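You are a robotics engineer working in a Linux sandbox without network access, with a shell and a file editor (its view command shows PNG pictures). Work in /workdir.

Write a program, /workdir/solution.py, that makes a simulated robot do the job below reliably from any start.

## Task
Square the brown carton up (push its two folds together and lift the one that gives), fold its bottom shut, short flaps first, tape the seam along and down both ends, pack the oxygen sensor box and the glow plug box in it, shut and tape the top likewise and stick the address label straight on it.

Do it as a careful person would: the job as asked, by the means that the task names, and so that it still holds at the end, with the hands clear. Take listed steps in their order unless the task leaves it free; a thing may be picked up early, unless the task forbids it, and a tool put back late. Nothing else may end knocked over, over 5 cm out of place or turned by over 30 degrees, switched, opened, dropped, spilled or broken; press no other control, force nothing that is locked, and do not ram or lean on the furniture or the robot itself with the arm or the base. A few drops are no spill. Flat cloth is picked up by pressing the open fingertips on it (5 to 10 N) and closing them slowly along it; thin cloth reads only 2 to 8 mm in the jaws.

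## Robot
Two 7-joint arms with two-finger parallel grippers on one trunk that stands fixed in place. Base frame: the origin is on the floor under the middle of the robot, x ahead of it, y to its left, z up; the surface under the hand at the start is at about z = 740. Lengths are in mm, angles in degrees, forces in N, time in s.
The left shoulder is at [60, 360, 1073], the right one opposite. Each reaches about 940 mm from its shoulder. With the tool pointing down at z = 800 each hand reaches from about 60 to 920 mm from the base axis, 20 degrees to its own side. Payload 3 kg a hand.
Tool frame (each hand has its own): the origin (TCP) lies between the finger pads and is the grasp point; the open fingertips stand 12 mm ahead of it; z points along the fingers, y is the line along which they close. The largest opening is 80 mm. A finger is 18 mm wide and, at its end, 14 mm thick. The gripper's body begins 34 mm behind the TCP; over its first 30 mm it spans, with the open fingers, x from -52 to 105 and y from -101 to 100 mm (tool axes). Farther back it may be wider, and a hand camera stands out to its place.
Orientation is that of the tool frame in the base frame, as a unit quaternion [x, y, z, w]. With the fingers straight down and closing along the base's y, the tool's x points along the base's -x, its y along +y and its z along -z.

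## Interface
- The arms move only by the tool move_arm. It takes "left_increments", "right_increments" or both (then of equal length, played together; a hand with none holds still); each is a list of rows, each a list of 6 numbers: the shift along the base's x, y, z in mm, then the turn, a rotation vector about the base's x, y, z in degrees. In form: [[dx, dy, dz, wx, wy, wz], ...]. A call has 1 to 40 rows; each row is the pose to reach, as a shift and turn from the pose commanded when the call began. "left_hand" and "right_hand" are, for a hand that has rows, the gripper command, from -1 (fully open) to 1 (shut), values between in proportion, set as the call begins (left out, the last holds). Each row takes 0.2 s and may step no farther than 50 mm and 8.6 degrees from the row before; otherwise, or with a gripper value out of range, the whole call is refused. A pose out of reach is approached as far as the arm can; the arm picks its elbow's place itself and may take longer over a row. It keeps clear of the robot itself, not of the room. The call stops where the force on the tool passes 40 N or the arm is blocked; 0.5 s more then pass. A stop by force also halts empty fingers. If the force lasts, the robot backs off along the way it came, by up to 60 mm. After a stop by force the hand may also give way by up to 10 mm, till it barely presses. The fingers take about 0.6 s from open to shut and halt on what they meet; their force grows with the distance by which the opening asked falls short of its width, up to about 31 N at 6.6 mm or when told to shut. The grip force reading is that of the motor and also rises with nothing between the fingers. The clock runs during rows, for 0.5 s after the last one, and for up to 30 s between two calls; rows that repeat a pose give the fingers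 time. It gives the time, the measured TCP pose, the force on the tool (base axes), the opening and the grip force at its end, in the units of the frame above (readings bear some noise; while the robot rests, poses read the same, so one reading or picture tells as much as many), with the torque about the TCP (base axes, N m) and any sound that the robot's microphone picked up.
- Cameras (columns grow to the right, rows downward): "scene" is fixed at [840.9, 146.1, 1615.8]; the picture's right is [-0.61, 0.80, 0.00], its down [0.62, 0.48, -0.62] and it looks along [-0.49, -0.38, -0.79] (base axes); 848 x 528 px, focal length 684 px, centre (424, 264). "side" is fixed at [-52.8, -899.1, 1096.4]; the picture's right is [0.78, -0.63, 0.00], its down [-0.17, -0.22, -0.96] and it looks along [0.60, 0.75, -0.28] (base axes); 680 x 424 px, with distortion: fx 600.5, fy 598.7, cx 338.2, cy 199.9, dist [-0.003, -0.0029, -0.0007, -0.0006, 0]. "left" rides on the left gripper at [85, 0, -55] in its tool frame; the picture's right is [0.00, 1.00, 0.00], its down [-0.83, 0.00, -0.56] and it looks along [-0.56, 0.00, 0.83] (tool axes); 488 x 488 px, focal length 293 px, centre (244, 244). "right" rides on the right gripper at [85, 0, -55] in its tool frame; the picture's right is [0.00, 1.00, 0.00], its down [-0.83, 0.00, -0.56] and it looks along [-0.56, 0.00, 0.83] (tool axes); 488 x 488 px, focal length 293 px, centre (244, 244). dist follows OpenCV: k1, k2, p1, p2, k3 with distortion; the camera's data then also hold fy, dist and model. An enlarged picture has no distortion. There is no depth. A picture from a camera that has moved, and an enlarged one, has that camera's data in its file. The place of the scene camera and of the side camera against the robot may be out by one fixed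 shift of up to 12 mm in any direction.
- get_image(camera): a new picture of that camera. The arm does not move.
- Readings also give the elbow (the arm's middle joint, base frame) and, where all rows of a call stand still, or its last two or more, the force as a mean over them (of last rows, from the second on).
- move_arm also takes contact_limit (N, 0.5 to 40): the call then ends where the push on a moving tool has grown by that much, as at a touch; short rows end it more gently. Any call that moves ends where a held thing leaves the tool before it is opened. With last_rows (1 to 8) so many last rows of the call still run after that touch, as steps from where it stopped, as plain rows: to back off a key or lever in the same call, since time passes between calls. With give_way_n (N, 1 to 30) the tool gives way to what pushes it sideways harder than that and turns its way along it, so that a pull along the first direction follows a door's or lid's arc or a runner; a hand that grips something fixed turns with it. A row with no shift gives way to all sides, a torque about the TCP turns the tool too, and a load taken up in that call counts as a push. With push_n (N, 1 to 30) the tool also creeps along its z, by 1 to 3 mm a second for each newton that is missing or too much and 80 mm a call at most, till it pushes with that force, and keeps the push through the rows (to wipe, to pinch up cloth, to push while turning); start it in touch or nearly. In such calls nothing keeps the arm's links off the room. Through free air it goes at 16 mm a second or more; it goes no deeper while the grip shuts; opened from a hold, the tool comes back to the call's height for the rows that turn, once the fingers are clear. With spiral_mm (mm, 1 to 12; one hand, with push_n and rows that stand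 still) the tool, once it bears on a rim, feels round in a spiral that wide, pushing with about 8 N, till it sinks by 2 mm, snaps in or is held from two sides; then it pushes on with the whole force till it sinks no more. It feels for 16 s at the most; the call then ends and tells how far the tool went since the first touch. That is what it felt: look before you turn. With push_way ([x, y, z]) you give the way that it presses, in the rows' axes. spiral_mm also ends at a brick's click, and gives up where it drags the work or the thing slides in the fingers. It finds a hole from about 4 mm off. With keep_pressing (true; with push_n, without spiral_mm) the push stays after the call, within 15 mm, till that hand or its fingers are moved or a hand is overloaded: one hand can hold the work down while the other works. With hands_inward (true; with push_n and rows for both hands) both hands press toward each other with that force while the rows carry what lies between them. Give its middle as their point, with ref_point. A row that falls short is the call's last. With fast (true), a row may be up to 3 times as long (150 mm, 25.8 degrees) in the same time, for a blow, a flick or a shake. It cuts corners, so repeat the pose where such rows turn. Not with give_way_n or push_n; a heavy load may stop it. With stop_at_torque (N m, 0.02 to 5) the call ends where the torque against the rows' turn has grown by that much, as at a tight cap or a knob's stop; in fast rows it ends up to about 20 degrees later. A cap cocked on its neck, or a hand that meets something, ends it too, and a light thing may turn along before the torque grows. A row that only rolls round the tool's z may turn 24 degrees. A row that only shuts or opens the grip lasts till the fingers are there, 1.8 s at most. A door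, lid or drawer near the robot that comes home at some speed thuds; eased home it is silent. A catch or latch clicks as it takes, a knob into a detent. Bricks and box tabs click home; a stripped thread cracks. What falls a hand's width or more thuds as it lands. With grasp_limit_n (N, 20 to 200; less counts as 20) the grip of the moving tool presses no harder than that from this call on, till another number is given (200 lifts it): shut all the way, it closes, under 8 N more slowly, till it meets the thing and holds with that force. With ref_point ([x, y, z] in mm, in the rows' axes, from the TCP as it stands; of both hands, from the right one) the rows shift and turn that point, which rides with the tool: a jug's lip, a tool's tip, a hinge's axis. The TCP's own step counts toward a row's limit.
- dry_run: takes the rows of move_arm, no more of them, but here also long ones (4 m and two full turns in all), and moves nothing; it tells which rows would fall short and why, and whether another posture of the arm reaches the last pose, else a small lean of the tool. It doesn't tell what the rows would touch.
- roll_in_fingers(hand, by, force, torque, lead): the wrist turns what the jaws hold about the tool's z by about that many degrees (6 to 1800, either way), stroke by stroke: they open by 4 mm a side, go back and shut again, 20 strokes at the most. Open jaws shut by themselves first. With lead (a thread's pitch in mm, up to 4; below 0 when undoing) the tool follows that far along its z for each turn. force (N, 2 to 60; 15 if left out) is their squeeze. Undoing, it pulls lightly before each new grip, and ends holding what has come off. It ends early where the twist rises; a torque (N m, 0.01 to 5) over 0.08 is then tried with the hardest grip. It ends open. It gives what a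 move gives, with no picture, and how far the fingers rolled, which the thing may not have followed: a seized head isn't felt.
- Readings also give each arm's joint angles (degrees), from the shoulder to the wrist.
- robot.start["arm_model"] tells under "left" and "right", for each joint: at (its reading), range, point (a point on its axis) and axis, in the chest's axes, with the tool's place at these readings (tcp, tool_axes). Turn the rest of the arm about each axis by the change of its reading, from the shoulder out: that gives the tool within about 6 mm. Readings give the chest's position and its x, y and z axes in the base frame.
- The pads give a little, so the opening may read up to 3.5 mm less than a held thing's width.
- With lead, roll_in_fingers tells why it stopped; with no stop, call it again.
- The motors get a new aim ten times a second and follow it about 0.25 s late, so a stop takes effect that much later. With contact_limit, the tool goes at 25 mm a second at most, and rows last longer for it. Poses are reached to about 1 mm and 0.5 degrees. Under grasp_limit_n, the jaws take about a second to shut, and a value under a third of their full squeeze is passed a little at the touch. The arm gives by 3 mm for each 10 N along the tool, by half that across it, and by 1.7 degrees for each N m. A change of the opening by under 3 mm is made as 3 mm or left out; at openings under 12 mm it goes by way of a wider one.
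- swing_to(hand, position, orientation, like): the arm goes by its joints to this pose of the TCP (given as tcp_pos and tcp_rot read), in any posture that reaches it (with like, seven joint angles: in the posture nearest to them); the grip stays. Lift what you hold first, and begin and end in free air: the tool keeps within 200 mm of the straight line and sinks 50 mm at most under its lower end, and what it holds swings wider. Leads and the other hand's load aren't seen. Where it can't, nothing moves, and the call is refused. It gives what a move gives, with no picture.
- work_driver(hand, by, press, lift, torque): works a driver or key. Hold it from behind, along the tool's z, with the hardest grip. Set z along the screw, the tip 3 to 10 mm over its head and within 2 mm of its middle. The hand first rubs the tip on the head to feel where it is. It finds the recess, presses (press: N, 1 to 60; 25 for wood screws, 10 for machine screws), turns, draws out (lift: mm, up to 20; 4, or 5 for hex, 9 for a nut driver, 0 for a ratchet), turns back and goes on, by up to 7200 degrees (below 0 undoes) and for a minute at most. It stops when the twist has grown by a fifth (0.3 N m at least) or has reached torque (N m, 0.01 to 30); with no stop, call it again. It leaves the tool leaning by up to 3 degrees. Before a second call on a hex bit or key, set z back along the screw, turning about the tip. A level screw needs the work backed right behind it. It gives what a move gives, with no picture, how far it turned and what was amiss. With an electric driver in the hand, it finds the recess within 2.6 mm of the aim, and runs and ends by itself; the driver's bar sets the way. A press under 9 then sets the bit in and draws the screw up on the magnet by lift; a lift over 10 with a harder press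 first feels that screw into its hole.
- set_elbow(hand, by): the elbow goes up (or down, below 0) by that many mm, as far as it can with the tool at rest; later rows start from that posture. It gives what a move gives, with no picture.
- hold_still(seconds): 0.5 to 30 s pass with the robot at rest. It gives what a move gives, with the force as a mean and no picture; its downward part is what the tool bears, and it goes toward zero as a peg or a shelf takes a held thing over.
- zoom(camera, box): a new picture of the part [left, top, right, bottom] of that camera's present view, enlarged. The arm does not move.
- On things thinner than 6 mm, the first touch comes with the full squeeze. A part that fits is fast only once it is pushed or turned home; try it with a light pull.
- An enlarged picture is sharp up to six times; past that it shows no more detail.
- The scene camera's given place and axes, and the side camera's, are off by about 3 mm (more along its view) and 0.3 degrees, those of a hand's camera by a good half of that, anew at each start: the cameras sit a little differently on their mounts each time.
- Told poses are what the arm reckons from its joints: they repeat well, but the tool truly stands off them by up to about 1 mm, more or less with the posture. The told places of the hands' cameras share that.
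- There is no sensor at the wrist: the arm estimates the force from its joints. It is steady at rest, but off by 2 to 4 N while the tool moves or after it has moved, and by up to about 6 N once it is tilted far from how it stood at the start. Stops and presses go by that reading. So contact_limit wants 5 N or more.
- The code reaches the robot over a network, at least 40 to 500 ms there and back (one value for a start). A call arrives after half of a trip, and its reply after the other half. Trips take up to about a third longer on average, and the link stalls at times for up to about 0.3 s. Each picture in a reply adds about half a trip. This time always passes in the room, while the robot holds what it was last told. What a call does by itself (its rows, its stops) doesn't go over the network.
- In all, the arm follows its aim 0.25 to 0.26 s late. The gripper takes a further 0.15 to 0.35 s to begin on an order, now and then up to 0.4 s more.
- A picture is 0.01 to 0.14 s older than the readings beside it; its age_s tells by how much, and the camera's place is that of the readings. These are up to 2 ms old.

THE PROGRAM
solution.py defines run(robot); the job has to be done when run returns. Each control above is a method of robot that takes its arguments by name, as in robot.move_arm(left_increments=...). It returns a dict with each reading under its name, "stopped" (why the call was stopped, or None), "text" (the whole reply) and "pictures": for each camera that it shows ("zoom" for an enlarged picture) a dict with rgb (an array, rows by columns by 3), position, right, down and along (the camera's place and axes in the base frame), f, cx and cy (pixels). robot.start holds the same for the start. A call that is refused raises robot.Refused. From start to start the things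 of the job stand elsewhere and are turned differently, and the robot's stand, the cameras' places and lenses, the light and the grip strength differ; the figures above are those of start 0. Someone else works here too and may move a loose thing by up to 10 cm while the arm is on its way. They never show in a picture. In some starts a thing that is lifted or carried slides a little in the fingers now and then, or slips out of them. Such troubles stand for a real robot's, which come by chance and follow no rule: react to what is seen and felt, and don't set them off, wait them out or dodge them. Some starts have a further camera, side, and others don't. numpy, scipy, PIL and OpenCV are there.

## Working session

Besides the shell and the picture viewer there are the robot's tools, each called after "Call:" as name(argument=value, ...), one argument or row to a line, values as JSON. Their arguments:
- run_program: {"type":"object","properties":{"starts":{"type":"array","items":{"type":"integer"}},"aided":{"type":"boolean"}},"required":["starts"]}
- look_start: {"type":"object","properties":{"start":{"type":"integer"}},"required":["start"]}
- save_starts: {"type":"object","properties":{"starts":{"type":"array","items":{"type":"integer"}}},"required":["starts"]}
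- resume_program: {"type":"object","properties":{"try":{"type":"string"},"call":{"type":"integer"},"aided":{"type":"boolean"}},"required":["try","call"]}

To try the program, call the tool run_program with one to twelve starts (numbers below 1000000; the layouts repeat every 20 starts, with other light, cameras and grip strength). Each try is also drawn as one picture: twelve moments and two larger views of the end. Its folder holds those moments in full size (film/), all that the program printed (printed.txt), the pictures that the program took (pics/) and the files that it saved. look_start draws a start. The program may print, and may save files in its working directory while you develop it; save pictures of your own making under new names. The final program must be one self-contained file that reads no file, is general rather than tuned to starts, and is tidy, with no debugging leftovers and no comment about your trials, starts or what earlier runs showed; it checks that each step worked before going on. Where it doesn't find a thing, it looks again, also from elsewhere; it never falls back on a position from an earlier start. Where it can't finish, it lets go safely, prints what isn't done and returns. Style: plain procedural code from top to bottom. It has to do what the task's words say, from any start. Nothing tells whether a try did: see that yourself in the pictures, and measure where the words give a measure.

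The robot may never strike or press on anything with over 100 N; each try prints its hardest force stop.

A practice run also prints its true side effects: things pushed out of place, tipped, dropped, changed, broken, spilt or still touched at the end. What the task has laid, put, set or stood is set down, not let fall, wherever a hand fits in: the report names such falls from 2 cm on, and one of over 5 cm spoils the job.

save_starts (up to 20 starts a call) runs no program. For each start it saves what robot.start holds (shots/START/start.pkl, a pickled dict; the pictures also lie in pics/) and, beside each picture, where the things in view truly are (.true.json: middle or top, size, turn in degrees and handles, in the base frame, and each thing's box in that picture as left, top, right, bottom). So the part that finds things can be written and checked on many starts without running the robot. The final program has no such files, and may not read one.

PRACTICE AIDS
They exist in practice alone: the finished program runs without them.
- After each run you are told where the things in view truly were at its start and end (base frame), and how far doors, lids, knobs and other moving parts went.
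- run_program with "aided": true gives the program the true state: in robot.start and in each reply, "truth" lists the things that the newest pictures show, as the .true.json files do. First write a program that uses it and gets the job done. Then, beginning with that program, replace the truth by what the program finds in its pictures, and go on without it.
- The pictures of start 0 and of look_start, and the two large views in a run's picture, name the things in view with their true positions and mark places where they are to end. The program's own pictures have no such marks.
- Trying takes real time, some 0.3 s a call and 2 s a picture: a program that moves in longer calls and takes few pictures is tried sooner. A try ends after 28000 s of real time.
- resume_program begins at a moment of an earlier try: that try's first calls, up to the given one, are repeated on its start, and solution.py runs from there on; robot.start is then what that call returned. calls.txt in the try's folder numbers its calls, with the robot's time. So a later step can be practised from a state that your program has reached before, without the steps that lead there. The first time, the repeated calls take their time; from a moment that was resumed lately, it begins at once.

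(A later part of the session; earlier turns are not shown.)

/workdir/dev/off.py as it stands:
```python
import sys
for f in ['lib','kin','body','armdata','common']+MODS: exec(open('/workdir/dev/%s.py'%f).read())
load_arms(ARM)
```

```bash
cd /workdir && cat src/4_vision.py
```

```text
# ------------------------------------------------------------------ seeing
# A shape is a list of convex pieces, each given by its corners. A thing is found by moving its shape
# until the outline covers the pixels of its colour.
BOXES = {'oxygen sensor box': ((130.0, 50.0, 40.0), 'blue'), 'glow plug box': ((110.0, 45.0, 35.0), 'orange')}
FEEDER_HALF = np.array([59.0, 60.0, FEEDER_HEIGHT / 2])
LEAFLET_HALF = np.array([96.5, 210.0, 132.5])
FINE = 2                              # masks are finer than pictures by this much


def project(view, points):
    d = points - view['position']
    depth = np.maximum(d @ view['along'], 20)
    return np.stack([view['cx'] + view['f'] * (d @ view['right']) / depth, view['cy'] + view['f'] * (d @ view['down']) / depth], -1)


def sight(view, pixels):
    return view['along'] + ((pixels[..., :1] - view['cx']) * view['right'] + (pixels[..., 1:] - view['cy']) * view['down']) / view['f']


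def on_plane(view, pixels, z):
    rays = sight(view, pixels)
    return view['position'] + rays * (z - view['position'][2]) / np.minimum(rays[..., 2:], -0.05)


def outline(view, shape, pose):
    mask = np.zeros(view['seen'].shape, np.uint8)
    for piece in shape:
        pixels = (project(view, apply(pose, piece)) * FINE - 0.5) * 16
        cv2.fillConvexPoly(mask, cv2.convexHull(pixels.clip(-2e5, 2e5).round().astype(np.int32)), 1, cv2.LINE_8, 4)
    return mask


def unhidden(view, pixels):
    """Where a hand's picture shows neither its own open fingers nor the other arm."""
    column, row = pixels[..., 0] - view['cx'], pixels[..., 1] - view['cy']
    middles, radii = arm_now(other(view['hand']))
    middles = middles - view['position']
    rays = sight(view, pixels[4::8, 4::8])
    ahead = np.maximum(rays @ middles.T / np.linalg.norm(rays, axis=2, keepdims=True), 0)
    hidden = ((middles ** 2).sum(axis=1) - ahead ** 2 < (radii + 10) ** 2).any(axis=2)
    return ((row < 64) | (np.abs(column) < 92) & (row < 215)) & (cv2.resize(hidden.astype(np.uint8), row.shape) == 0)


def balanced(view, rgb):
    """The picture's colours as shares of the bare table's, which evens out colour cast and shade."""
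    x, y = view['ground'][..., 0], view['ground'][..., 1]
    near, depth = (world['edge'][0] + 20, 420) if world.get('edge') else (450, 170)
    over = view['seen'] & (x > near) & (x < near + depth) & (y > -750) & (y < 250)
    tint = np.log(rgb / rgb[..., 1:2])
    if (view['hand'], 'cast') not in bot:
        sample = tint[over]
        blue = sample[:, 2] - sample[:, 0]
        bot[view['hand'], 'cast'] = np.median(sample[np.abs(blue - np.percentile(blue, 70)) < 0.05], axis=0)
    cast = bot[view['hand'], 'cast']
    bare = over & (np.abs(tint - cast).max(axis=2) < 0.07)
    green = rgb[..., 1]
    shade = usual = np.percentile(green[bare], 60) if bare.sum() > 2000 else 170.0
    for _ in range(3):
        weight = (bare & (green > 0.72 * shade) & (green < 1.15 * shade)).astype(np.float32)
        shade = (cv2.blur(weight * green, (241, 241)) + 0.01 * usual) / (cv2.blur(weight, (241, 241)) + 0.01)
    return (rgb / np.exp(cast) / shade[..., None]).astype(np.float32)


def photo(hand):
    """A picture of a hand's camera, with masks of its colours."""
    view = dict(call('get_image', camera=hand)['pictures'][hand], hand=hand)
    rgb = cv2.resize(cv2.GaussianBlur(view['rgb'].astype(np.float32), (0, 0), 0.7), None, fx=FINE, fy=FINE) + 1
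    pixels = (np.dstack(np.mgrid[:len(rgb), :len(rgb)][::-1]) + 0.5) / FINE
    view.update(seen=unhidden(view, pixels), ground=on_plane(view, pixels, TABLE))
    hue, strength, light = cv2.split(cv2.cvtColor(balanced(view, rgb), cv2.COLOR_RGB2HSV))
    hue = (hue + 180) % 360 - 180
    view.update(hue=hue, strength=strength, light=light, colours={
        'table': (strength < 0.12) & (light > 0.68),
        'brown': (hue > 24) & (hue < 50) & (strength > 0.22) & (light > 0.12),
        'orange': (hue > 7) & (hue < 26.5) & (strength > 0.18) & (light > 0.7),
        'red': (hue > -15) & (hue < 9) & (strength > 0.33) & (light > 0.25),
        'blue': (hue > -155) & (hue < -105) & (strength > 0.14) & (light > 0.4),
        'dark': (strength < 0.3) & (light < 0.7),
        'cream': (hue > 10) & (hue < 70) & (strength > 0.045) & (strength < 0.22) & (light > 0.8)})
    return view


def votes(view, table=-1.0, rest=0.0, **colours):
    """How much each pixel speaks for a thing: so much for each colour named, for the bare table and for the rest."""
    weight = np.where(view['colours']['table'], table, rest)
    for colour, value in colours.items():
        weight[view['colours'][colour]] = value
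    return cv2.GaussianBlur((weight * view['seen']).astype(np.float32), (0, 0), 1.5)


def fit(views, weights, shape_of, guesses, steps=(), inverted=()):
    """The best (x, y, azimuth, further figures of the shape) near the guesses, and the share of its outline that agrees.

    Inverted are pieces of the shape that must not have its colour."""
    def total(masks):
        return sum(cv2.mean(w, m)[0] * cv2.countNonZero(m) for w, m in zip(weights, masks))

    def cover(figures):
        pose, shape = place(*figures[:3]), shape_of(*figures[3:])
        masks = [outline(view, shape, pose) for view in views]
        return total(masks) - (2 * total([outline(view, inverted, pose) for view in views]) if inverted else 0), masks

    def climb(figures, scale):
        simplex = np.vstack([figures, figures + np.diag([16, 16, 8, *steps]) * scale])
        result = minimize(lambda f: -cover(f)[0], figures, method='Nelder-Mead',
                          options=dict(initial_simplex=simplex, xatol=abs(scale), fatol=np.inf, maxfev=100 * len(figures)))
        return result.fun, result.x
    starts = sorted(np.array(guesses, float), key=lambda g: -cover(g)[0])[:3]
    figures = min((climb(g, 2) for g in starts), key=lambda c: c[0])[1]
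    for scale in (-1, 0.4, -0.15):
        figures = climb(figures, scale)[1]
    score, masks = cover(figures)
    area = sum(np.count_nonzero(m[v['seen']]) for v, m in zip(views, masks))
    spill = [w[(cv2.dilate(m, np.ones((25, 25))) > cv2.dilate(m, np.ones((7, 7)))) & v['seen']] for v, w, m in zip(views, weights, masks)]
    return figures, score / max(area, 1500) - max(0, np.mean(np.r_[np.concatenate(spill), -1] > 0.5) - 0.1)


def figures_of(frame):
    return (*frame[:2, 3], azimuth(frame))


def turned_like(figures, last):
    """The frame of a thing that looks the same after half a turn, the way round that is nearer to the last."""
    return place(*figures[:2], (figures[2] - azimuth(last) + 90) % 180 - 90 + azimuth(last))


def share(view, colour, shape, pose):
    """How much of a shape's outline has a colour."""
    mask = (outline(view, shape, pose) > 0) & view['seen']
    return np.count_nonzero(view['colours'][colour][mask]) / max(np.count_nonzero(mask), 200)


def over_table(points):
    depth = points[..., 0] - world['edge'][0] - world['edge'][1] * points[..., 1]
    return (depth > 0) & (depth < 650) & (points[..., 1] > -950) & (points[..., 1] < 450)


def blobs(view, colour, z, least):
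    """The place at a height, and the hull in the picture, of each patch of a colour on the table that covers so many mm2."""
    mask = cv2.morphologyEx((view['colours'][colour] & view['seen']).astype(np.uint8), cv2.MORPH_CLOSE, np.ones((9, 9)))
    for contour in cv2.findContours(mask, cv2.RETR_EXTERNAL, cv2.CHAIN_APPROX_NONE)[0]:
        point = on_plane(view, contour[:, 0].mean(axis=0) / FINE, TABLE + z)
        area = cv2.contourArea(contour) * ((point - view['position']) @ view['along'] / view['f'] / FINE) ** 2
        if area > least and over_table(point):
            yield point, cv2.convexHull(contour)


def patches(views, colour, z, least):
    return [point for view in views for point, hull in blobs(view, colour, z, least)]


def block(pose, low, high):
    return pose @ shift((np.array(low) + high) / 2), (np.array(high) - low) / 2


def lying_shape(angle):
    folds = [(LENGTH / 2 - a - b * cos(angle), BOARD + b * sin(angle)) for a in (0, LENGTH) for b in (0, WIDTH)]
    return [np.array([(x + BOARD * sin(angle) * dx, y, z + dz) for x, z in folds for y in (-RIM, RIM) for dx in (-1, 1) for dz in (-BOARD, BOARD)])]


def standing_shape(height, angles, skew=0.0):
    """The carton with the middle of its walls at a height; the upper flaps (+x, -x, +y, -y) are folded in by the angles."""
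    shape = [corners(-HALF, HALF * (1, 1, -1))] if height < RIM else []
    for outward, hinge, angle in zip((X, -X, Y, -Y), (SHORT_HINGE, SHORT_HINGE, LONG_HINGE, LONG_HINGE), angles):
        across = np.cross(Z, outward)
        ends = np.outer([-1, 1], across * (HALF @ np.abs(across)))
        top = outward * (HALF @ np.abs(outward)) + Z * hinge[2]
        tip = top + (Z * cos(angle) - outward * sin(angle)) * FLAP
        shape += [np.vstack([ends + top, ends + top * (1, 1, 0) - Z * height]), np.vstack([ends * 0.97 + top, ends * 0.97 + tip])]
    return [piece @ np.array([X, (sin(skew), cos(skew), 0), Z]) + Z * height for piece in shape]


def on_end_shape():
    return [apply(on_end(np.eye(4)), corners(-OPEN, HALF))]


def gun_shape(face):
    ring = np.array([(cos(a), sin(a), 0) for a in range(0, 360, 15)]) * ROLL_RADIUS + ROLL
    pieces = [corners((-153.5, -27, -15), (-24, -6, 15)), np.vstack([ring + Z * 24, ring - Z * 24])]
    return [piece * (1, face, face) + Z * GUN_HALF_HEIGHT for piece in pieces]


def find_gun(views):
    """The tape gun, on either of its sides."""
    weights = [votes(v, brown=0.3, orange=0.3, red=1) for v in views]
    results = []
    for face in (1, -1):
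        guesses = [(*(p - apply(turn(Z, a), np.array([[x, y * face, 0]]))[0])[:2], a) for p in patches(views, 'red', 45, 1200)
                   for a in range(0, 360, 15) for x, y in ((-90, -16.5), ROLL[:2])]
        if guesses:
            results.append((*fit(views, weights, lambda: gun_shape(face), guesses), face))
    if not results or max(r[1] for r in results) < 0.45:
        return None
    figures, _, face = max(results, key=lambda r: r[1])
    pose = place(*figures, GUN_HALF_HEIGHT) @ turn(X, 90 - 90 * face)
    world['blocks']['tape gun'] = [block(pose, (-154, -27, -29), (-18, -6, 16)), block(pose, (-18, -45, -29), (90, 63, 29)),
                                   block(pose, (90, -63, -29), (154, -10, 29))]
    return pose


def find_box(views, name):
    size, colour = BOXES[name]
    low, high = np.multiply(size, (-0.5, -0.5, 0)), np.multiply(size, (0.5, 0.5, 1))
    guesses = [(p[0], p[1], a) for p in patches(views, colour, size[2], 400) for a in range(0, 180, 20)]
    if not guesses:
        return None
    for view in views:
        hulls = [hull for point, hull in blobs(view, colour, size[2], 300)]
        view['colours']['box'] = sum(cv2.fillConvexPoly(np.zeros(view['seen'].shape, np.uint8), hull, 1) for hull in hulls) > np.zeros_like(view['seen'])
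    weights = [votes(v, rest=-0.5, box=1, red=-1) for v in views]
    figures, quality = fit(views, weights, lambda: [corners(low, high)], guesses)
    if quality < 0.5:
        return None
    world['blocks'][name] = [block(place(*figures), low, high)]
    return turned_like(figures, world.get(name, np.eye(4)))


def label_shape():
    return [corners((-LABEL_LENGTH / 2, -LABEL_WIDTH / 2, 0), (LABEL_LENGTH / 2, LABEL_WIDTH / 2, 0))]


def find_feeder(views):
    """The dark feeder round its pale label, with x pointing away from the end where the label sticks out."""
    low, high = FEEDER_HALF * (-1, -1, 0), FEEDER_HALF * (1, 1, 2)
    label = label_shape()[0] + (LABEL_OFFSET, 0, FEEDER_HEIGHT)
    guesses = [(p[0] + x, p[1] + y, a) for p in patches(views, 'dark', 45, 4000)
               for x, y, a in itertools.product((-25, 0, 25), (-25, 0, 25), range(0, 360, 30))]
    guesses += [figures_of(world['feeder'])] if 'feeder' in world else []
    if not guesses:
        return None
    weights = [votes(v, rest=-1, dark=1) for v in views]
    figures, quality = fit(views, weights, lambda: [corners(low, high), label], guesses, inverted=[label])
    if quality < 0.5:
        return None
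    pose = place(*figures)
    world['blocks']['feeder'] = [block(pose, low, high), block(pose, label.min(axis=0) - Z * 5, label.max(axis=0))]
    return pose


def find_leaflet(views):
    """The leaflet leans away from the robot."""
    x, y, z = LEAFLET_HALF
    shape = [np.array([(-x, -y, 0), (-x, y, 0), (x, -y, 2 * z), (x, y, 2 * z)])]
    weights = [votes(v, rest=-0.3, brown=0, cream=1) for v in views]
    figures, quality = fit(views, weights, lambda: shape, list(itertools.product(range(650, 1101, 75), range(-600, 101, 100), [0])))
    if quality < 0.25:
        return None
    pose = place(*figures)
    lean = pose @ shift(Z * z) @ turn(Y, np.degrees(np.arctan2(x, z)))
    world['blocks']['leaflet'] = [block(lean, (0, -y, -np.hypot(x, z)), (40, y, np.hypot(x, z)))]
    return pose


def find_edge(views):
    """The near edge of the table as (x at y = 0, slope): the line with light beyond it and dark before it."""
    points = np.concatenate([v['ground'][v['seen']][::7] for v in views])
    light = np.concatenate([((v['light'] > 0.62) | v['colours']['brown'])[v['seen']][::7] for v in views])
    near = (points[:, 1] > -650) & (points[:, 1] < 200)
    lines = []
    for slope in np.linspace(-0.3, 0.3, 25):
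        x = points[near, 0] - slope * points[near, 1]
        bright, count = (np.convolve(np.histogram(x, np.arange(100, 650, 4), weights=w)[0], np.ones(8), 'valid') for w in (light[near] * 1.0, None))
        share = (bright + 5) / (count + 10)
        step = share[8:] - share[:-8]
        lines.append((step.max(), 132 + 4 * step.argmax(), slope))
    contrast, x, slope = max(lines)
    return (x, slope) if contrast > 0.35 else None


def camera_pose(target, side, slant, distance):
    """The tool pose whose camera looks down at the target from one side, with the fingers out of the way."""
    out = np.array([cos(side), sin(side), 0])
    T = tool((0, 0, 0), -Z * cos(slant - 19) - out * sin(slant - 19), out)
    return shift(target + (Z * cos(slant) + out * sin(slant)) * distance - T[:3, :3] @ (85, 0, -55)) @ T


def free_hands():
    return [h for h in HANDS if not bot[h, 'busy']]


def look(target, distance, again=0, slants=(20, 30)):
    """Pictures of a place by the free hands; each look again comes from other sides."""
    hands = free_hands()
    sides = {'left': (60, 100, 140, 180), 'right': (-20, -60, -100, -140)}
    options = list(itertools.product(*[[(side + 20 * again, slant + 5 * again) for side in sides[h] for slant in slants] for h in hands]))
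    def lay_out(option):
        return {h: [camera_pose(np.array(target), *way, distance + 40 * again)] for h, way in zip(hands, option)}
    take_up(np.eye(4), lay_out(easiest(options, lay_out, ignore=())), ignore=())
    if min(reading(h, 'opening') for h in hands) < 75:
        jaws(hands, 80)
    return [photo(h) for h in hands]


FINDERS = {'tape gun': find_gun, 'feeder': find_feeder, 'leaflet': find_leaflet,
           **{name: lambda views, name=name: find_box(views, name) for name in BOXES}}


def survey(*names):
    """Look over the whole table for its edge and for these things; gives the pictures."""
    missing = list(names)
    for again in range(3):
        views = []
        for x, back in ((400, 16), (540, 8)):
            fingers = -Z * cos(back) - X * sin(back)
            take_up(np.eye(4), {h: [tool((x - 40 * again, -220 + (240 + 60 * again) * SIDE[h], 1220), fingers, -X)] for h in free_hands()})
            views += [photo(h) for h in free_hands()]
        world['edge'] = world.get('edge') or find_edge(views)
        for name in list(missing) if world['edge'] else ():
            pose = FINDERS[name](views)
            if pose is not None:
                world[name] = pose
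                missing.remove(name)
        if not missing:
            return views
    raise Trouble('could not find: ' + ', '.join(missing))


def fit_carton(views, shape_of, guesses, steps):
    weights = []
    for view in views:
        mask = ((view['colours']['brown'] | view['colours']['orange']) & view['seen']).astype(np.uint8)
        if world['packed']:
            cv2.drawContours(mask, cv2.findContours(mask, cv2.RETR_EXTERNAL, cv2.CHAIN_APPROX_SIMPLE)[0], -1, 1, -1)
        view['colours']['carton'] = mask > 0
        weights.append(votes(view, rest=-0.5, carton=1))
        for name in ('tape gun', 'feeder', *BOXES):
            for T, half in world['blocks'].get(name, ()):
                weights[-1][outline(view, [corners(-half, half)], T) > 0] *= 0.3
    return fit(views, weights, shape_of, guesses, steps)


# The ways the carton can stand: its shape, guesses at the shape's figures and first steps for them.
FLAP_GUESSES = [(0, 0, -5, -5, 0), (90, 90, -10, -10, 0), (90, 90, 50, 50, 0), (90, 90, 90, 90, 0)]
STANCES = {'lying': (lying_shape, [(2,), (30,), (60,), (90,)], [8]),
           'bottom up': (lambda *f: standing_shape(RIM, f[:4], f[4]), FLAP_GUESSES, [12, 12, 12, 12, 6]),
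           'on end': (on_end_shape, [()], []),
           'upright': (lambda *f: standing_shape(HALF[2], f[:4], f[4]), FLAP_GUESSES, [12, 12, 12, 12, 6]),
           'shut': (lambda: standing_shape(HALF[2], [90] * 4), [()], [])}


def find_carton(*stances):
    """Look for the carton where it should be, then all about; notes which way it stands and gives its frame on the table."""
    misses = 0
    for _ in range(5):
        last, (middle, half) = world['carton'], world['blocks']['carton'][0]
        slants = (20, 30) if half[2] < 20 else (42, 50) if stances == ('lying',) else (30, 42)
        views = look(middle[:3, 3], min(3 * np.linalg.norm(half), 600), misses % 3, slants) if misses != 2 else survey()
        places = [figures_of(last)]
        places += [(*p[:2], azimuth(last) + a) for p in patches(views, 'brown', half[2], 15000) for a in (-60, -30, 0, 30, 60, 90)]
        fits = []
        for stance in stances:
            shape_of, guesses, steps = STANCES[stance]
            fits.append((*fit_carton(views, shape_of, [(*p, *g) for p in places for g in guesses], steps), stance))
        found, quality, stance = max(fits, key=lambda f: f[1])
        if quality < 0.78:
            misses += 1
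            continue
        note_carton(turned_like(found, last), stance, *found[3:])
        if np.linalg.norm(world['blocks']['carton'][0][0][:3, 3] - middle[:3, 3]) < 70:
            return world['carton']
    raise Trouble('the carton does not look as it should')


def note_carton(frame, stance, *figures):
    points = np.vstack(STANCES[stance][0](*figures))
    world.update(carton=frame, stance=stance, figures=figures)
    world['blocks']['carton'] = [block(frame, points.min(axis=0), points.max(axis=0))]
```

```bash
cd /workdir && cat src/5_steps.py
```

```text
# ------------------------------------------------------------------ choosing where to work
def rim_points(half, middle=(0, 0)):
    sides = np.linspace(-1, 1, 9)
    return np.array([(middle[0] + half[0] * a, middle[1] + half[1] * b, 12) for a in sides for b in sides if max(abs(a), abs(b)) == 1])


def best_place(azimuths, strokes, means, footprint, support, height=0.0, loads={}):
    """The place near the carton where it stands free and the arms can play all the strokes, and the one that brings it there."""
    here = world['carton']
    grid = itertools.product(range(320, 721, 20), range(-380, 1, 25), azimuths)
    frames = np.array([here] + [place(*figures) for figures in grid])
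    cost = np.linalg.norm(frames[:, :3, 3] - here[:3, 3], axis=1) / 150 + np.linalg.norm(twist(here, frames), axis=1) / 60
    away = np.arange(len(frames)) > 0
    cost += 1.5 * away
    for T, room in ((frames, 25), (blend(np.broadcast_to(here, frames.shape), frames, 0.5), 10)):
        cost += lack(clearance(apply(T, footprint), 0, ('carton',)), room)
    feet = apply(frames, support)
    cost += lack((feet[..., 0] - world['edge'][0] - world['edge'][1] * feet[..., 1]).min(axis=1), 20)
    frames = frames @ shift(Z * height)
    for paths in strokes:
        for poses in at(frames, paths).values():
            alive = cost < 30
            cost[alive] += lack(clearance(apply(poses[:, alive], HAND[:, :3]), HAND[:, 3], ('carton',)).min(axis=0), 12) / 2
    for paths in [*strokes, means]:
        alive = np.argsort(cost)[:700]
        alive = alive[cost[alive] < cost[alive[0]] + 25]
        frames, cost, away = frames[alive], cost[alive], away[alive]
        cost += rehearse(at(frames, paths), loads=loads if paths is strokes[0] else {})[0] * (away | (paths is not means))
    return frames[cost.argmin()] @ shift(-Z * height)


# ------------------------------------------------------------------ the steps
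def at_height(paths, height):
    return {h: [raised(T, height) for T in path] for h, path in paths.items()}


def find_lying():
    return find_carton('lying'), world['figures'][0]


def find_standing(height):
    """The frame in the middle of the standing carton's walls."""
    return raised(find_carton('bottom up' if height == RIM else 'upright'), height)


def note_flaps(short, long):
    note_carton(world['carton'], world['stance'], short, short, long, long, 0)


def first_look():
    views = survey(*FINDERS)
    guesses = [(*(p[:2] + np.array([cos(a), sin(a)]) * WIDTH / 2), a) for p in patches(views, 'brown', 0, 30000) for a in range(10, 180, 20)]
    if not guesses:
        raise Trouble('could not find the carton')
    note_carton(place(*fit_carton(views, lambda: lying_shape(2), guesses, ())[0]), 'lying', 2)


def slide(paths, end):
    """Press on the carton with both hands and slide it over the table."""
    start = world['carton']
    take_up(start, paths)
    stroke(start, paths, slice(1, 2), speed=150, opening=50)
    stroke(start, paths, slice(2, 3))
    stroke(start, paths, slice(3, 4), speed=10)
    move({h: [bot[h]] * 4 for h in HANDS}, push_n=7)
    move({h: [end @ np.linalg.inv(start) @ bot[h]] for h in HANDS}, swivel=12, push_n=7)
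    stroke(end, paths, slice(1, None, -1), speed=100)
    note_carton(end, world['stance'], *world['figures'])


def open_walls(frame, angle):
    frame = frame @ shift(X * drift(angle))
    paths, further = squaring(angle, min(10 + 1.3 * bot['failures'], 12.6)), overbending()
    take_up(frame, paths)
    stroke(frame, paths, slice(1, 2), speed=150, opening=40)
    stroke(frame, paths, slice(2, 3), speed=40)
    stroke(frame, paths, slice(3, 4), speed=15)
    if angle < 8:
        stroke(frame, paths, slice(4, 9), speed=30)
        if np.linalg.norm(reading('right', 'force')) > 18:
            stroke(frame, paths, slice(7, 1, -1), speed=30)
            raise Trouble('the carton tilted and did not open')
    stroke(frame, paths, slice(9 if angle < 8 else 4, None), speed=40)
    for _ in range(2):
        nudge(['right'], Z * 0, push_n=18, push_way=[0, 0, -1], keep_pressing=True)
    move({'left': [frame @ shift(way) @ paths['left'][-1] for way in ((20, 0, 10), (50, 0, 90), (130, 0, 240))]}, speed=100)
    bot['right'] = frame @ further['right'][0]
    stroke(frame, further, slice(1, 3), speed=35, push_n=15, push_way=[0, 0, -1])
    stroke(frame, further, slice(3, 5), speed=12, push_n=15, push_way=[0, 0, -1])
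    call('hold_still', seconds=10 if angle < 8 else 30)
    stroke(frame, further, slice(5, -2), speed=20)
    stroke(frame, further, slice(-2, None), speed=100)
    note_carton(frame @ shift(-X * drift(90)), 'lying', 90)


def square_up():
    frame, angle = find_lying()
    if angle < 8:
        angle, squared = 2, shift(-X * drift(90))
        flat = rim_points(((LENGTH + WIDTH) / 2, RIM), (-WIDTH / 2, 0))
        strokes = [squaring(), overbending(), standing_up(squared, squared)]
        goal = best_place(np.arange(67.5, 121, 7.5), strokes, flat_press(), flat, rim_points((LENGTH / 2, 70)))
        if apart(frame, goal) > 1:
            slide(flat_press(), goal)
            frame = find_lying()[0]
    if angle < 87:
        open_walls(frame, angle)
        frame, angle = find_lying()
    for _ in range(3):
        if 1.2 < abs(angle - 90) < 15:
            paths = trimming(angle)
            take_up(frame, paths)
            stroke(frame, paths, slice(1, 2), speed=120, opening=40)
            stroke(frame, paths, slice(2, 5), speed=15)
            stroke(frame, paths, slice(5, None), speed=120)
            frame, angle = find_lying()
    if abs(angle - 90) > 3:
        raise Trouble('the walls stand at %.0f degrees' % angle)


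def roll(paths):
    take_up(np.eye(4), paths)
    move({h: p[1] for h, p in paths.items()}, speed=80, opening=45)
    stroke(np.eye(4), paths, slice(2, 3))
    stroke(np.eye(4), paths, slice(3, 4), speed=15)
    stroke(np.eye(4), paths, slice(4, -4), speed=75, swivel=20)
    stroke(np.eye(4), paths, slice(-4, -2), speed=25)
    stroke(np.eye(4), paths, slice(-2, None), speed=100)


def stand_bottom_up():
    if bot['failures']:
        find_carton('lying', 'bottom up')
    if world['stance'] == 'lying':
        paths = standing_up(np.eye(4), np.eye(4))
        end = best_place(np.arange(67.5, 121, 7.5), [at_height(pinching(), RIM)], paths, rim_points(HALF), rim_points(HALF))
        roll(standing_up(world['carton'], end))
        note_carton(end, 'bottom up', 0, 0, 0, 0, 0)
        find_carton('bottom up', 'lying')
    if world['stance'] == 'lying':
        raise Trouble('the carton still lies on its side')


def carry(end, height, spread):
    *bent, skew = world['figures'][2:]
    def lay_out(option):
        return carrying(raised(world['carton'], height), raised(end, height), *option, spread, skew if abs(skew) > 2 else 0, bent)
    paths = lay_out(easiest(list(itertools.product((1, -1), (85, 62, 100, -85))), lay_out))
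    take_up(np.eye(4), paths)
    stroke(np.eye(4), paths, slice(1, 2), speed=120, opening=80)
    feel_way(np.eye(4), paths, slice(2, 3))
    jaws(HANDS, 0)
    if not all(1.5 < reading(h, 'opening') < 6 for h in HANDS):
        raise Trouble('a flap is not between the fingers')
    stroke(np.eye(4), paths, slice(3, 6), speed=60, swivel=20)
    stroke(np.eye(4), paths, slice(6, -1), speed=25, swivel=15)
    note_carton(end, world['stance'], *world['figures'])
    jaws(HANDS, 80)
    stroke(np.eye(4), paths, slice(-1, None), speed=120)


def spread_long_flaps(height, *further):
    """Bring the carton to where the short flaps can be folded, and bend the long ones out of the hands' way."""
    if bot['failures']:
        find_standing(height)
    strokes = [short_flap_folding(1), pinching(True), *further]
    carry(best_place(np.arange(40, 76, 5), strokes, pinching(), rim_points(HALF), rim_points(HALF), height), height, True)


def fold_short_flaps(height):
    if bot['failures']:
        spread_long_flaps(height)
    frame, paths = find_standing(height), short_flap_folding(1)
    take_up(frame, paths)
    stroke(frame, paths, slice(1, 2), speed=120, opening=80)
    stroke(frame, paths, slice(2, 10))
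    stroke(frame, paths, slice(10, 15), speed=20)
    call('hold_still', seconds=1 + 3 * bot['failures'])
    stroke(frame, paths, slice(15, -1), speed=30)
    stroke(frame, paths, slice(-1, None), speed=150)
    find_standing(height)
    if min(world['figures'][:2]) < 50:
        raise Trouble('a short flap did not stay down')
    note_carton(world['carton'], world['stance'], 90, 90, *world['figures'][2:])


def fold_long_flaps(height):
    """Bring the carton to where it can be taped, and fold."""
    if bot['failures']:
        fold_short_flaps(height)
    goal = best_place(np.arange(7, 43, 3.5), [taping_paths(), long_flap_folding()], pinching(), rim_points(HALF), rim_points((90, 50)),
                      height, {'right': GUN_LOAD})
    if apart(goal, world['carton']) > 1:
        carry(goal, height, False)
    frame, paths = find_standing(height), long_flap_folding()
    take_up(frame, paths)
    stroke(frame, paths, slice(1, 2), speed=120, opening=80)
    feel_way(frame, paths, slice(2, 9), 18)
    stroke(frame, paths, slice(9, 11), speed=20)
    call('hold_still', seconds=6)
    stroke(frame, paths, slice(11, -1), speed=30)
    stroke(frame, paths, slice(-1, None), speed=150)
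    note_flaps(90, 50)


def come_over(name, paths):
    """Bring the open hand over a thing, and lower as long as its camera shows the thing where it was; gives the thing's frame."""
    (hand, poses), = paths.items()
    for _ in range(4):
        take_up(world[name], paths, ignore=(name,))
        jaws([hand], 80)
        for row in range(2):
            expected = world[name]
            stroke(expected, paths, slice(row, row + 1), speed=120)
            found = FINDERS[name]([photo(hand)])
            if found is None or apart(found @ poses[2], expected @ poses[2]) > 20:
                break
            world[name] = blend(expected, found, 0.5) if row else found
        else:
            return world[name]
        stroke(expected, paths, slice(1), speed=120)
        if found is None:
            survey(name)
        else:
            world[name] = found
    raise Trouble('could not get over the ' + name)


def holds_gun():
    return 18 < reading('right', 'opening') < 27


def take_gun():
    paths = picking(GUN_GRIP, 'right')
    frame = come_over('tape gun', paths)
    world.setdefault('home', frame)
    feel_way(frame, paths, slice(2, 3))
    jaws(['right'], 0, grasp_limit_n=200)
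    jaws(['right'], 0)
    if not holds_gun():
        raise Trouble('the handle is not between the fingers')
    bot['right', 'load'], bot['right', 'busy'] = GUN_LOAD, True
    world['blocks'].pop('tape gun', None)
    stroke(frame, paths, slice(1, None, -1), speed=100)


def return_gun():
    paths = picking(world['home'] @ GUN_GRIP, 'right')
    take_up(np.eye(4), paths, loads={'right': GUN_LOAD}, ignore=())
    stroke(np.eye(4), paths, slice(1, 2), speed=100)
    move({'right': raised(paths['right'][2], 12)})
    move({'right': raised(paths['right'][2], -4)}, speed=15, contact_limit=8)
    jaws(['right'], 80)
    bot['right', 'load'], bot['right', 'busy'] = NO_LOAD, False
    stroke(np.eye(4), paths, slice(1, None, -1), speed=100)
    world['tape gun'] = find_gun([photo('right')])


def bear_down(force):
    """Step the gun down until it presses with a force."""
    nudge(['right'], Z * -1, speed=15)
    free, push = reading('right', 'force')[2], 0
    for _ in range(14):
        nudge(['right'], Z * (-2 if push < force - 4 else -1))
        push = reading('right', 'force')[2] - free
        if push > force:
            return
    raise Trouble('the roller does not meet the carton')


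def tape_seam(height):
    frame, legs, slip = raised(world['carton'], height), taping(), np.eye(4)

    def play(name, speed, **options):
        holds, guns = legs[name]
        paths = {'left': [holding(*key) for key in holds], 'right': [gun_at(*key) @ slip for key in guns]}
        bot['heard'].clear()
        stroke(frame, {h: path for h, path in paths.items() if path}, speed=speed, **options)
    take_up(frame, taping_paths(), loads={'right': GUN_LOAD})
    play('astride', 60, opening=80)
    play('hold', 30, opening=14)
    play('to wall', 80)
    play('up', 25)
    bear_down(7)
    slip = np.linalg.solve(frame @ gun_at(*legs['on top'][1][0]), bot['right'])
    log('note slip', slip[:3, 3])
    play('first part', 30)
    play('make way', 120)
    play('second part', 30)
    play('come back', 100)
    play('hold again', 25)
    play('down', 25)
    play('cut', 30, swivel=12)
    play('leave', 80)


def tape(height):
    find_standing(height)
    take_gun()
    tape_seam(height)
    return_gun()


def turn_on_end():
    start, here = find_carton('bottom up', 'on end'), np.eye(4)
    if world['stance'] == 'bottom up':
        goal = best_place(np.arange(-10, 21, 5), [turning_on_end(here, here), righting()], shut_press(RIM),
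                          rim_points((155, HALF[1]), (18, 0)), rim_points((60, 60)))
        if apart(start, goal) > 1:
            slide(shut_press(RIM), goal)
            start = find_carton('bottom up')
        roll(turning_on_end(start, goal))
        note_carton(goal, 'on end')
        find_carton('on end', 'bottom up')
    if world['stance'] == 'bottom up':
        raise Trouble('the carton still stands bottom up')


def set_upright():
    if bot['failures']:
        find_carton('on end', 'upright')
    if world['stance'] == 'on end':
        frame, paths = world['carton'], righting()
        take_up(frame, paths)
        stroke(frame, paths, slice(1, 3), speed=80, opening=50)
        feel_way(frame, paths, slice(3, 4))
        jaws(['left'], 0)
        if not 1.5 < reading('left', 'opening') < 6:
            raise Trouble('the flap is not between the fingers')
        stroke(frame, paths, slice(4, -2), swivel=15)
        note_carton(frame @ shift(X * 50), 'upright', 0, 0, 0, 0, 0)
        jaws(['left'], 50)
        stroke(frame, paths, slice(-2, None), speed=80)
        find_carton('upright', 'on end')
    if world['stance'] == 'on end':
        raise Trouble('the carton still stands on end')


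def pack(name):
    (length, width, height), colour = BOXES[name]
    floor = BOARD + sum(world['packed'].values())
    frame = find_standing(HALF[2])
    world[name] = easiest([world[name] @ turn(Z, a) for a in (0, 180)], lambda pose: picking(pose @ BOX_GRIP, 'left'), ignore=(name,))
    paths = picking(BOX_GRIP, 'left')
    box = come_over(name, paths)
    feel_way(box, paths, slice(2, 3))
    jaws(['left'], 0, grasp_limit_n=20)
    jaws(['left'], 0)
    held = reading('left', 'opening')
    if not height - 5 < held < width + 2:
        raise Trouble('the %s is not between the fingers' % name)
    bot['left', 'load'], bot['left', 'busy'] = BOX_LOAD, True
    world['blocks'].pop(name)
    stroke(box, paths, slice(1, None, -1), speed=100)
    paths = packing(floor, easiest([1, -1], lambda camera: {h: frame @ p for h, p in packing(floor, camera).items()}))
    take_up(frame, paths, loads={'left': BOX_LOAD})
    goal = frame @ paths['left'][2]
    if move({'left': raised(goal, 10)}, contact_limit=15):
        raise Trouble('the %s met something on its way in' % name)
    move({'left': raised(goal, -8)}, speed=15, contact_limit=6)
    jaws(['left'], 80, grasp_limit_n=200)
    bot['left', 'load'], bot['left', 'busy'] = NO_LOAD, False
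    world['packed'][name] = width + height - held
    stroke(frame, paths, slice(1, None, -1), speed=80)
    top = corners((-width / 2, -length / 2, 0), (width / 2, length / 2, 0))
    if share(photo('left'), colour, [top], raised(frame, floor + height - HALF[2])) < 0.3:
        raise Trouble('the %s is not where it was put' % name)


def find_shut():
    return raised(find_carton('shut'), HALF[2])


def take_label():
    paths = peeling()
    feeder = come_over('feeder', paths)
    stroke(feeder, paths, slice(2, 3), opening=36)
    feel_way(feeder, paths, slice(3, 5), speed=20)
    stroke(feeder, paths, slice(5, 6), speed=12, opening=0)
    jaws(['right'], 0)
    stroke(feeder, paths, slice(6, None), speed=40)
    bot['right', 'load'], bot['right', 'busy'] = LABEL_LOAD, True


def place_for_label():
    find_shut()
    goal = best_place(np.arange(30, 76, 5), [labelling(), smoothing()], shut_press(0), rim_points(HALF), rim_points((90, 50)), HALF[2])
    if apart(goal, world['carton']) > 1:
        slide(shut_press(HALF[2]), goal)
        find_shut()


def stick_label():
    frame, paths = raised(world['carton'], HALF[2]), labelling()
    take_up(frame, paths, loads={'right': LABEL_LOAD})
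    jaws(['left'], 20)
    stroke(frame, paths, slice(1, 2), speed=100)
    stroke(frame, paths, slice(2, 3), speed=25)
    stroke(frame, paths, slice(3, 7), speed=20)
    jaws(['right'], 24)
    bot['right', 'load'], bot['right', 'busy'] = NO_LOAD, False
    stroke(frame, paths, slice(7, 9), speed=15)
    stroke(frame, paths, slice(9, None), speed=80)


def smooth_label():
    frame, paths = raised(world['carton'], HALF[2]), smoothing()
    take_up(frame, paths)
    stroke(frame, paths, slice(1, 2), speed=60, opening=26)
    stroke(frame, paths, slice(2, -1), speed=20)
    stroke(frame, paths, slice(-1, None), speed=100)


def let_go():
    """After a trouble: draw the hands back and up, with the tape gun only if it is still held."""
    for h in HANDS:
        bot[h] = measured(h)
        if bot[h, 'busy'] and not (h == 'right' and holds_gun()):
            bot[h, 'load'], bot[h, 'busy'] = NO_LOAD, False
        if not bot[h, 'busy']:
            jaws([h], 80)
    for h in HANDS:
        back = bot[h] @ shift(Z * (0 if bot[h, 'busy'] else -30))
        try:
            move({h: [back, raised(back, np.clip(TABLE + 330 - back[2, 3], 40, 200))]}, speed=80)
        except Trouble as trouble:
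            print('the %s hand drew back only in part: %s' % (h, trouble))
    if bot['right', 'busy']:
        return_gun()


def attempt(step):
    """Every step begins by looking at how things stand, so one that fails is simply begun again."""
    for bot['failures'] in range(5):
        try:
            if bot['failures']:
                let_go()
            return step()
        except (Trouble, bot['robot'].Refused) as trouble:
            last = trouble
            print('trouble:', trouble)
    raise Trouble(last)


STEPS = [('find the things', first_look),
         ('square the carton', square_up),
         ('stand it bottom up', stand_bottom_up),
         ('open the bottom', lambda: spread_long_flaps(RIM)),
         ('fold the short bottom flaps', lambda: fold_short_flaps(RIM)),
         ('fold the long bottom flaps', lambda: fold_long_flaps(RIM)),
         ('tape the bottom', lambda: tape(RIM)),
         ('turn the carton on end', turn_on_end),
         ('set it upright', set_upright),
         ('open the top', lambda: spread_long_flaps(HALF[2], packing(BOARD))),
         ('pack the oxygen sensor box', lambda: pack('oxygen sensor box')),
         ('pack the glow plug box', lambda: pack('glow plug box')),
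         ('fold the short top flaps', lambda: fold_short_flaps(HALF[2])),
         ('fold the long top flaps', lambda: fold_long_flaps(HALF[2])),
         ('tape the top', lambda: tape(HALF[2])),
         ('turn the carton for the label', place_for_label),
         ('stick the label on', lambda: (take_label(), stick_label())),
         ('smooth the label', smooth_label)]


def begin(robot):
    bot.update(robot=robot, reply=robot.start, heard=[], failures=0)
    world.update(blocks={'trunk': [block(np.eye(4), (-400, -130, 0), (-60, 130, 1700))]}, packed={})
    load_arms(robot.start)
    for h in HANDS:
        bot[h], bot[h, 'load'], bot[h, 'busy'] = measured(h), NO_LOAD, False
```

```bash
cd /workdir && cat dev/harness.py tools/build.py tools/sum.sh tools/go.sh tools/lg.sh tools/off.py out/o47.py; ls runs | tail -8; ls runs/096_start3
```

```text
# ---- development harness
import pickle, time, base64, traceback
np.set_printoptions(precision=1, suppress=True, linewidth=200)
DEV = dict(calls=0, truth={})
class Proxy:
    def __init__(s, r): s.r = r; s.start = r.start; s.Refused = r.Refused
    def __getattr__(s, n):
        def f(**k):
            r = getattr(s.r, n)(**k)
            DEV['calls'] += 1
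            DEV['fresh'] = [x['name'] for x in r.get('truth') or []]
            for x in r.get('truth') or []:
                old = DEV['truth'].get(x['name'])
                if old and x['name'] in (*BOXES, 'red tape gun', 'label feeder', 'leaflet') and not any(bot[h, 'busy'] for h in HANDS) and x['name'] not in world['packed'] and np.linalg.norm(np.subtract(old['centre'], x['centre'])) > 4:
                    log('note MOVED #%d' % DEV['calls'], x['name'], old['centre'], old['yaw'], '->', x['centre'], x['yaw'], x['tilt'])
                DEV['truth'][x['name']] = x
            skip = ('stops so far', 't:', 'left_', 'right_', 'chest', 'left joints allow', 'right joints allow', 'hardest press')
            e = [l[:150] for l in r['text'].split('\n') if l and not l.startswith(skip)] if n in ('move_arm', 'swing_to') else []
            if n in ('move_arm', 'swing_to'):
                log('  #%d %s L%s F%s o%.0f R%s F%s o%.1f %s' % (DEV['calls'], n[:5], np.round(r['left_tcp_pos']), np.round(r['left_force']), r['left_opening'], np.round(r['right_tcp_pos']), np.round(r['right_force']), r['right_opening'], e or ''), np.round(r['right_wrist_torque'], 1) if bot['right', 'busy'] else '', near(r), short_truth() if VERBOSE else '')
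            return r
        return f
def log(*a):
    with open('log.txt', 'a') as f: print(*a, file=f)
import builtins
def say(*a):
    log(*a); builtins.print(*a)
def print(*a, file=None):
    builtins.print(*a, file=file) if file else log('note', *a)
def joints_text():
    return ' '.join('%s=%.0f' % (''.join(w[0] for w in n.split()[2:]), x['now']) for n, x in sorted(DEV['truth'].items()) if 'now' in x)
def true_carton():
    t = DEV['truth']; w = [t.get('brown carton' + k) for k in ('', ' back wall')]
    if not all(w): return ''
    return 'true front %s yaw %s tilt %s mid %s' % (w[0]['centre'], w[0]['yaw'], w[0]['tilt'], (np.array(w[0]['centre']) + w[1]['centre']) / 2)
def wrap(name, after):
    inner = globals()[name]
    def f(*a, **k):
        t = time.process_time(); r = inner(*a, **k); after(r, time.process_time() - t, *a); return r
    globals()[name] = f
def fig(T): return None if T is None else np.r_[T[:2, 3], azimuth(T)]
wrap('fit', lambda r, t, *a: log('  fit', r[0], 'q%.2f %.1fs' % (r[1], t)))
wrap('find_carton', lambda r, t, *a: log(' carton', world['stance'], fig(r), np.array(world['figures']), true_carton(), flaps_text()))
wrap('best_place', lambda r, t, *a: log(' place', fig(r), '%.0fs' % t))
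wrap('rehearse', lambda r, t, *a: log('  rehearse n%d best %.1f' % (len(r[0]), r[0].min())))
def after_survey(r, t, *a):
    log(' edge', world['edge'])
    for k, n in (('tape gun', 'red tape gun'), ('feeder', 'label feeder'), ('leaflet', 'leaflet'), *zip(BOXES, BOXES)):
        x = DEV['truth'].get(n, {}); log(' ', k, fig(world.get(k)), 'true', x.get('centre'), x.get('yaw'))
wrap('survey', after_survey)
def run(robot):
    if STATE:
        b, w, DEV['calls'] = pickle.loads(base64.b64decode(STATE)); bot.update(b); bot.setdefault('failures', 0); world.setdefault('skew', 0); world.update(w); world['packed'] = world['packed'] or {}; bot['robot'] = Proxy(robot)
        if 'left_tcp_pos' in robot.start: bot['reply'] = robot.start
    else: begin(Proxy(robot))
    for i, (name, step) in list(enumerate(STEPS))[FIRST:LAST]:
        b = {k: v for k, v in bot.items() if k != 'robot'}; b['reply'] = {k: v for k, v in b['reply'].items() if k not in ('pictures', 'truth')}
        pickle.dump((b, world, DEV['calls']), open('state%d.pkl' % i, 'wb'))
        log('STEP', i, name, 'call', DEV['calls'], 't', bot['reply']['t'])
        try:
            (attempt(step) if RETRY else step())
        except Exception as e:
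            say('FAILED', i, name, repr(e)[:150]); log(traceback.format_exc()); return
    b = {k: v for k, v in bot.items() if k != 'robot'}; b['reply'] = {k: v for k, v in b['reply'].items() if k not in ('pictures', 'truth')}
    pickle.dump((b, world, DEV['calls']), open('state%d.pkl' % (i + 1), 'wb'))
    import resource; say('DONE to', i, 'call', DEV['calls'], 'MB', resource.getrusage(0).ru_maxrss // 1024, 'cpu', int(time.process_time()))
def enter(robot):
    b, w, DEV['calls'] = pickle.loads(base64.b64decode(STATE)); bot.update(b); bot.setdefault('failures', 0); world.setdefault('skew', 0); world.update(w); world['packed'] = world['packed'] or {}; bot['robot'] = Proxy(robot)
    if 'left_tcp_pos' in robot.start: bot['reply'] = robot.start
    else: call('hold_still', seconds=0.5)
    for h in HANDS: bot[h] = measured(h)
def show(tag='', names=('lw',)):
    t = DEV['truth'].get('brown carton', {})
    log(tag, 'front', t.get('centre'), t.get('yaw'), 'tilt', t.get('tilt'), [w for w in joints_text().split() if w.split('=')[0] in names])
def zoom_at(cam, at, size, name):
    v = call('get_image', camera=cam)['pictures'][cam]; c = project(v, np.array(at, float)); r = size * v['f'] / ((at - v['position']) @ v['along']) / 2
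    z = call('zoom', camera=cam, box=[int(max(0, c[0] - r)), int(max(0, c[1] - r)), int(min(v['rgb'].shape[1], c[0] + r)), int(min(v['rgb'].shape[0], c[1] + r))])
    cv2.imwrite(name + '.png', z['pictures']['zoom']['rgb'][..., ::-1])

def near(r):
    g = gap(*[balls(h, np.array(r[h + '_joint angles']), bot[h, 'load']) for h in HANDS])
    return 'gap%.0f' % g if g < 40 else ''
def short_truth():
    name = {2: 'brown carton inside', 3: 'address label', 4: 'red tape gun'}.get(VERBOSE, 'brown carton')
    t = DEV['truth'].get(name, {})
    text = '%s %s t%s ' % (np.array(t.get('centre', t.get('top', []))), t.get('yaw'), t.get('tilt')) + ' '.join(w for w in joints_text().split() if VERBOSE < 3 and w[:2] not in ('bw', 'rw') and abs(float(w.split('=')[1])) > 1.9 and abs(float(w.split('=')[1]) - 90) > 1.1)
    if name not in DEV['fresh']: text = '?' + text
    old, DEV['text'] = DEV.get('text'), text
    return '| ' + text if text != old else ''
def flaps_text():
    return ' '.join(w for w in joints_text().split() if w[:2] not in ('bw', 'rw') and abs(float(w.split('=')[1])) > 1 and abs(float(w.split('=')[1]) - 90) > 1.1)
FINDERS['tape gun'] = lambda v: find_gun(v)
wrap('find_gun', lambda r, t, *a: log(' gun', fig(r), DEV['truth'].get('red tape gun', {}).get('centre'), DEV['truth'].get('red tape gun', {}).get('yaw')))

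def inspect_tape(height, tag='i'):
    f=raised(world['carton'],height)
    for k,(x,side,hands) in enumerate(((-123,azimuth(f)+180,['right']),(123,azimuth(f)+40,['left']))):
        h=hands[0]; target=apply(f,np.array([[x*0.8,0,40.]]))[0]
        def lay_out(o): return {h:[camera_pose(target,side+o[0],o[1],o[2])]}
        take_up(np.eye(4),lay_out(easiest([(a,b,c) for a in (0,-25,25,-50) for b in (50,40) for c in (260,330)],lay_out,ignore=())),ignore=())
        jaws([h],80); v=photo(h); cv2.imwrite('%s%d.png'%(tag,k),v['rgb'][...,::-1])

_travel=travel
def travel(goals):
    direct=[[(h, goals[h]) for h in order] for order in itertools.permutations(goals)]
    r=max(room_on_way(l) for l in direct)
    if r<15: log('note direct room %.0f'%r)
    _travel(goals)

FINDERS['feeder'] = lambda v: find_feeder(v)
wrap('find_feeder', lambda r, t, *a: log(' feeder', fig(r), DEV['truth'].get('label feeder', {}).get('centre'), DEV['truth'].get('label feeder', {}).get('yaw')))
"""build.py [from=RUN:STEP] [last=N] [retry=1] [verbose=1] [extra=file] | final"""
import sys,glob,base64,pickle,ast
o=dict(a.split('=') for a in sys.argv[1:] if '=' in a)
s=''.join(open(f).read() for f in sorted(glob.glob('/workdir/src/[0-9]*.py')))
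if 'final' not in sys.argv:
    state,first='',0
    if 'from' in o:
        r,first=o['from'].split(':'); d=glob.glob('/workdir/runs/%s_*'%r)[0]
        raw=open('%s/state%s.pkl'%(d,first),'rb').read(); state=base64.b64encode(raw).decode()
        print('resume',d.split('/')[-1],'call',pickle.loads(raw)[2])
    s+='\nSTATE=%r\nFIRST,LAST,RETRY,VERBOSE=%s,%s,%s,%s\n'%(state,first,o.get('last',99),o.get('retry',0),o.get('verbose',0))+open('/workdir/dev/harness.py').read()
    if 'extra' in o: s+=open(o['extra']).read()
ast.parse(s); open('/workdir/solution.py','w').write(s)
#!/bin/sh
# one-line-per-event summary of a run (default newest)
d=${1:-$(basename $(ls -d /workdir/runs/* | tail -1))}
W=400 /workdir/tools/lg.sh $d | grep -e STEP -e '^ carton' -e FAIL -e '^ place' -e heard -e rehearse -e stopped -e 'out of reach' -e '^ note' | grep -v 'rehearse n[0-9]* best [0-4]\.' | sed -E 's/true front \[[^]]*\] //; s/tilt [0-9]+ //; s/move_ //; s/\| .*//' | cut -c1-${W:-170}
#!/bin/sh
# shortened log of the newest run
d=$(ls -d /workdir/runs/* | tail -1); W=${W:-200} /workdir/tools/lg.sh $(basename $d) | grep -v -e 'swing.*o[0-9]* *$' -e '^ fit' | sed -E 's/move_ //'
#!/bin/sh
d=$(ls -d /workdir/runs/$1* | head -1)
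grep -v -e 'rehearse' -e '^  File' -e '^    ' -e Traceback $d/log.txt | sed -E -e 's/\.( |\])/\1/g' -e 's/\[ */[/g' -e 's/  */ /g' -e 's/-0( |\])/0\1/g' | cut -c1-${W:-170}
import glob,pickle,time,sys
for f in sorted(glob.glob('/workdir/src/[0-9]*.py')): exec(compile(open(f).read(),f,'exec'))
np.set_printoptions(precision=1,suppress=True,linewidth=200)
st=pickle.load(open('/workdir/shots/0/start.pkl','rb')); load_arms(st); bot['reply']=dict(st); world['blocks']={}
for h in HANDS: bot[h,'load']=NO_LOAD; bot[h,'busy']=False; bot['reply'][h+'_joint angles']=REST
def table(name,fn,xs,ys,azs):
    t=time.time(); C=[(x,y,a) for a in azs for x in xs for y in ys]
    cost=fn(C).reshape(len(azs),len(xs),len(ys))
    print('##',name,'%.1fs'%(time.time()-t),'cols y',ys,'az',azs)
    for i,x in enumerate(xs): print(x,' | '.join(''.join('%3s'%('#' if c>=99 else '%d'%c) for c in cost[k,i]) for k in range(len(azs))))
def set_layout(n,boxes=True):
    """obstacles of layout n from the saved truth"""
    sys.path.insert(0,'/workdir/tools'); from layouts import layout
    t=layout(n); world['blocks']={}
    for k,name in (('oxygen sensor box',)*2,('glow plug box',)*2):
        if boxes: s=np.array(BOXES[name][0]); world['blocks'][name]=[block(place(*t[k]['centre'][:2],t[k]['yaw']),s*(-.5,-.5,0),s*(.5,.5,1))]
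    f=t.get('label feeder',dict(centre=(863,80),yaw=-90)); p=place(*f['centre'][:2],f['yaw']+90)
    world['blocks']['feeder']=[block(p,FEEDER_HALF*(-1,-1,0),FEEDER_HALF*(1,1,2)),block(p,(-83,-38,70),(31,38,75))]; world['feeder']=p
    edge={14:490,10:420,9:385,11:350,17:400,1:260,3:285,2:215,12:230,19:215,18:255,6:215,15:235,13:195,8:200}.get(n,185); world['edge']=(edge,0)
    l=t.get('leaflet',dict(centre=(edge+585,f['centre'][1]-340),yaw=-90)); x,y,z=LEAFLET_HALF
    lean=place(*l['centre'][:2],l['yaw']+90)@shift(Z*z)@turn(Y,np.degrees(np.arctan2(x,z))); world['blocks']['leaflet']=[block(lean,(0,-y,-np.hypot(x,z)),(40,y,np.hypot(x,z)))]
import sys; sys.argv=['x']
exec(open('/workdir/out/o27.py').read().replace("if __name__=='__main__'","if 0"))
lay(0)
xs,ys=(440,480,520,560,600,640),(-300,-250,-200,-150,-100)
for H in (RIM,HALF[2]):
  for name,p in (('short',short_flap_folding(1)),('short-1',short_flap_folding(-1)),('spread',pinching(True))):
    table(name+str(H),lambda C:rehearse(at([place(*c,H) for c in C],p),seeds=12)[0],xs,ys,(30,45,60,75,90))
091_start0
092_start0
093_start0
094_start0
095_start0
096_start1
096_start2
096_start3
calls.txt
film.png
log.txt
printed.txt
solution.py
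state0.pkl
state1.pkl
state10.pkl
state11.pkl
state12.pkl
state13.pkl
state14.pkl
state15.pkl
state16.pkl
state17.pkl
state18.pkl
state2.pkl
state3.pkl
state4.pkl
state5.pkl
state6.pkl
state7.pkl
state8.pkl
state9.pkl
```

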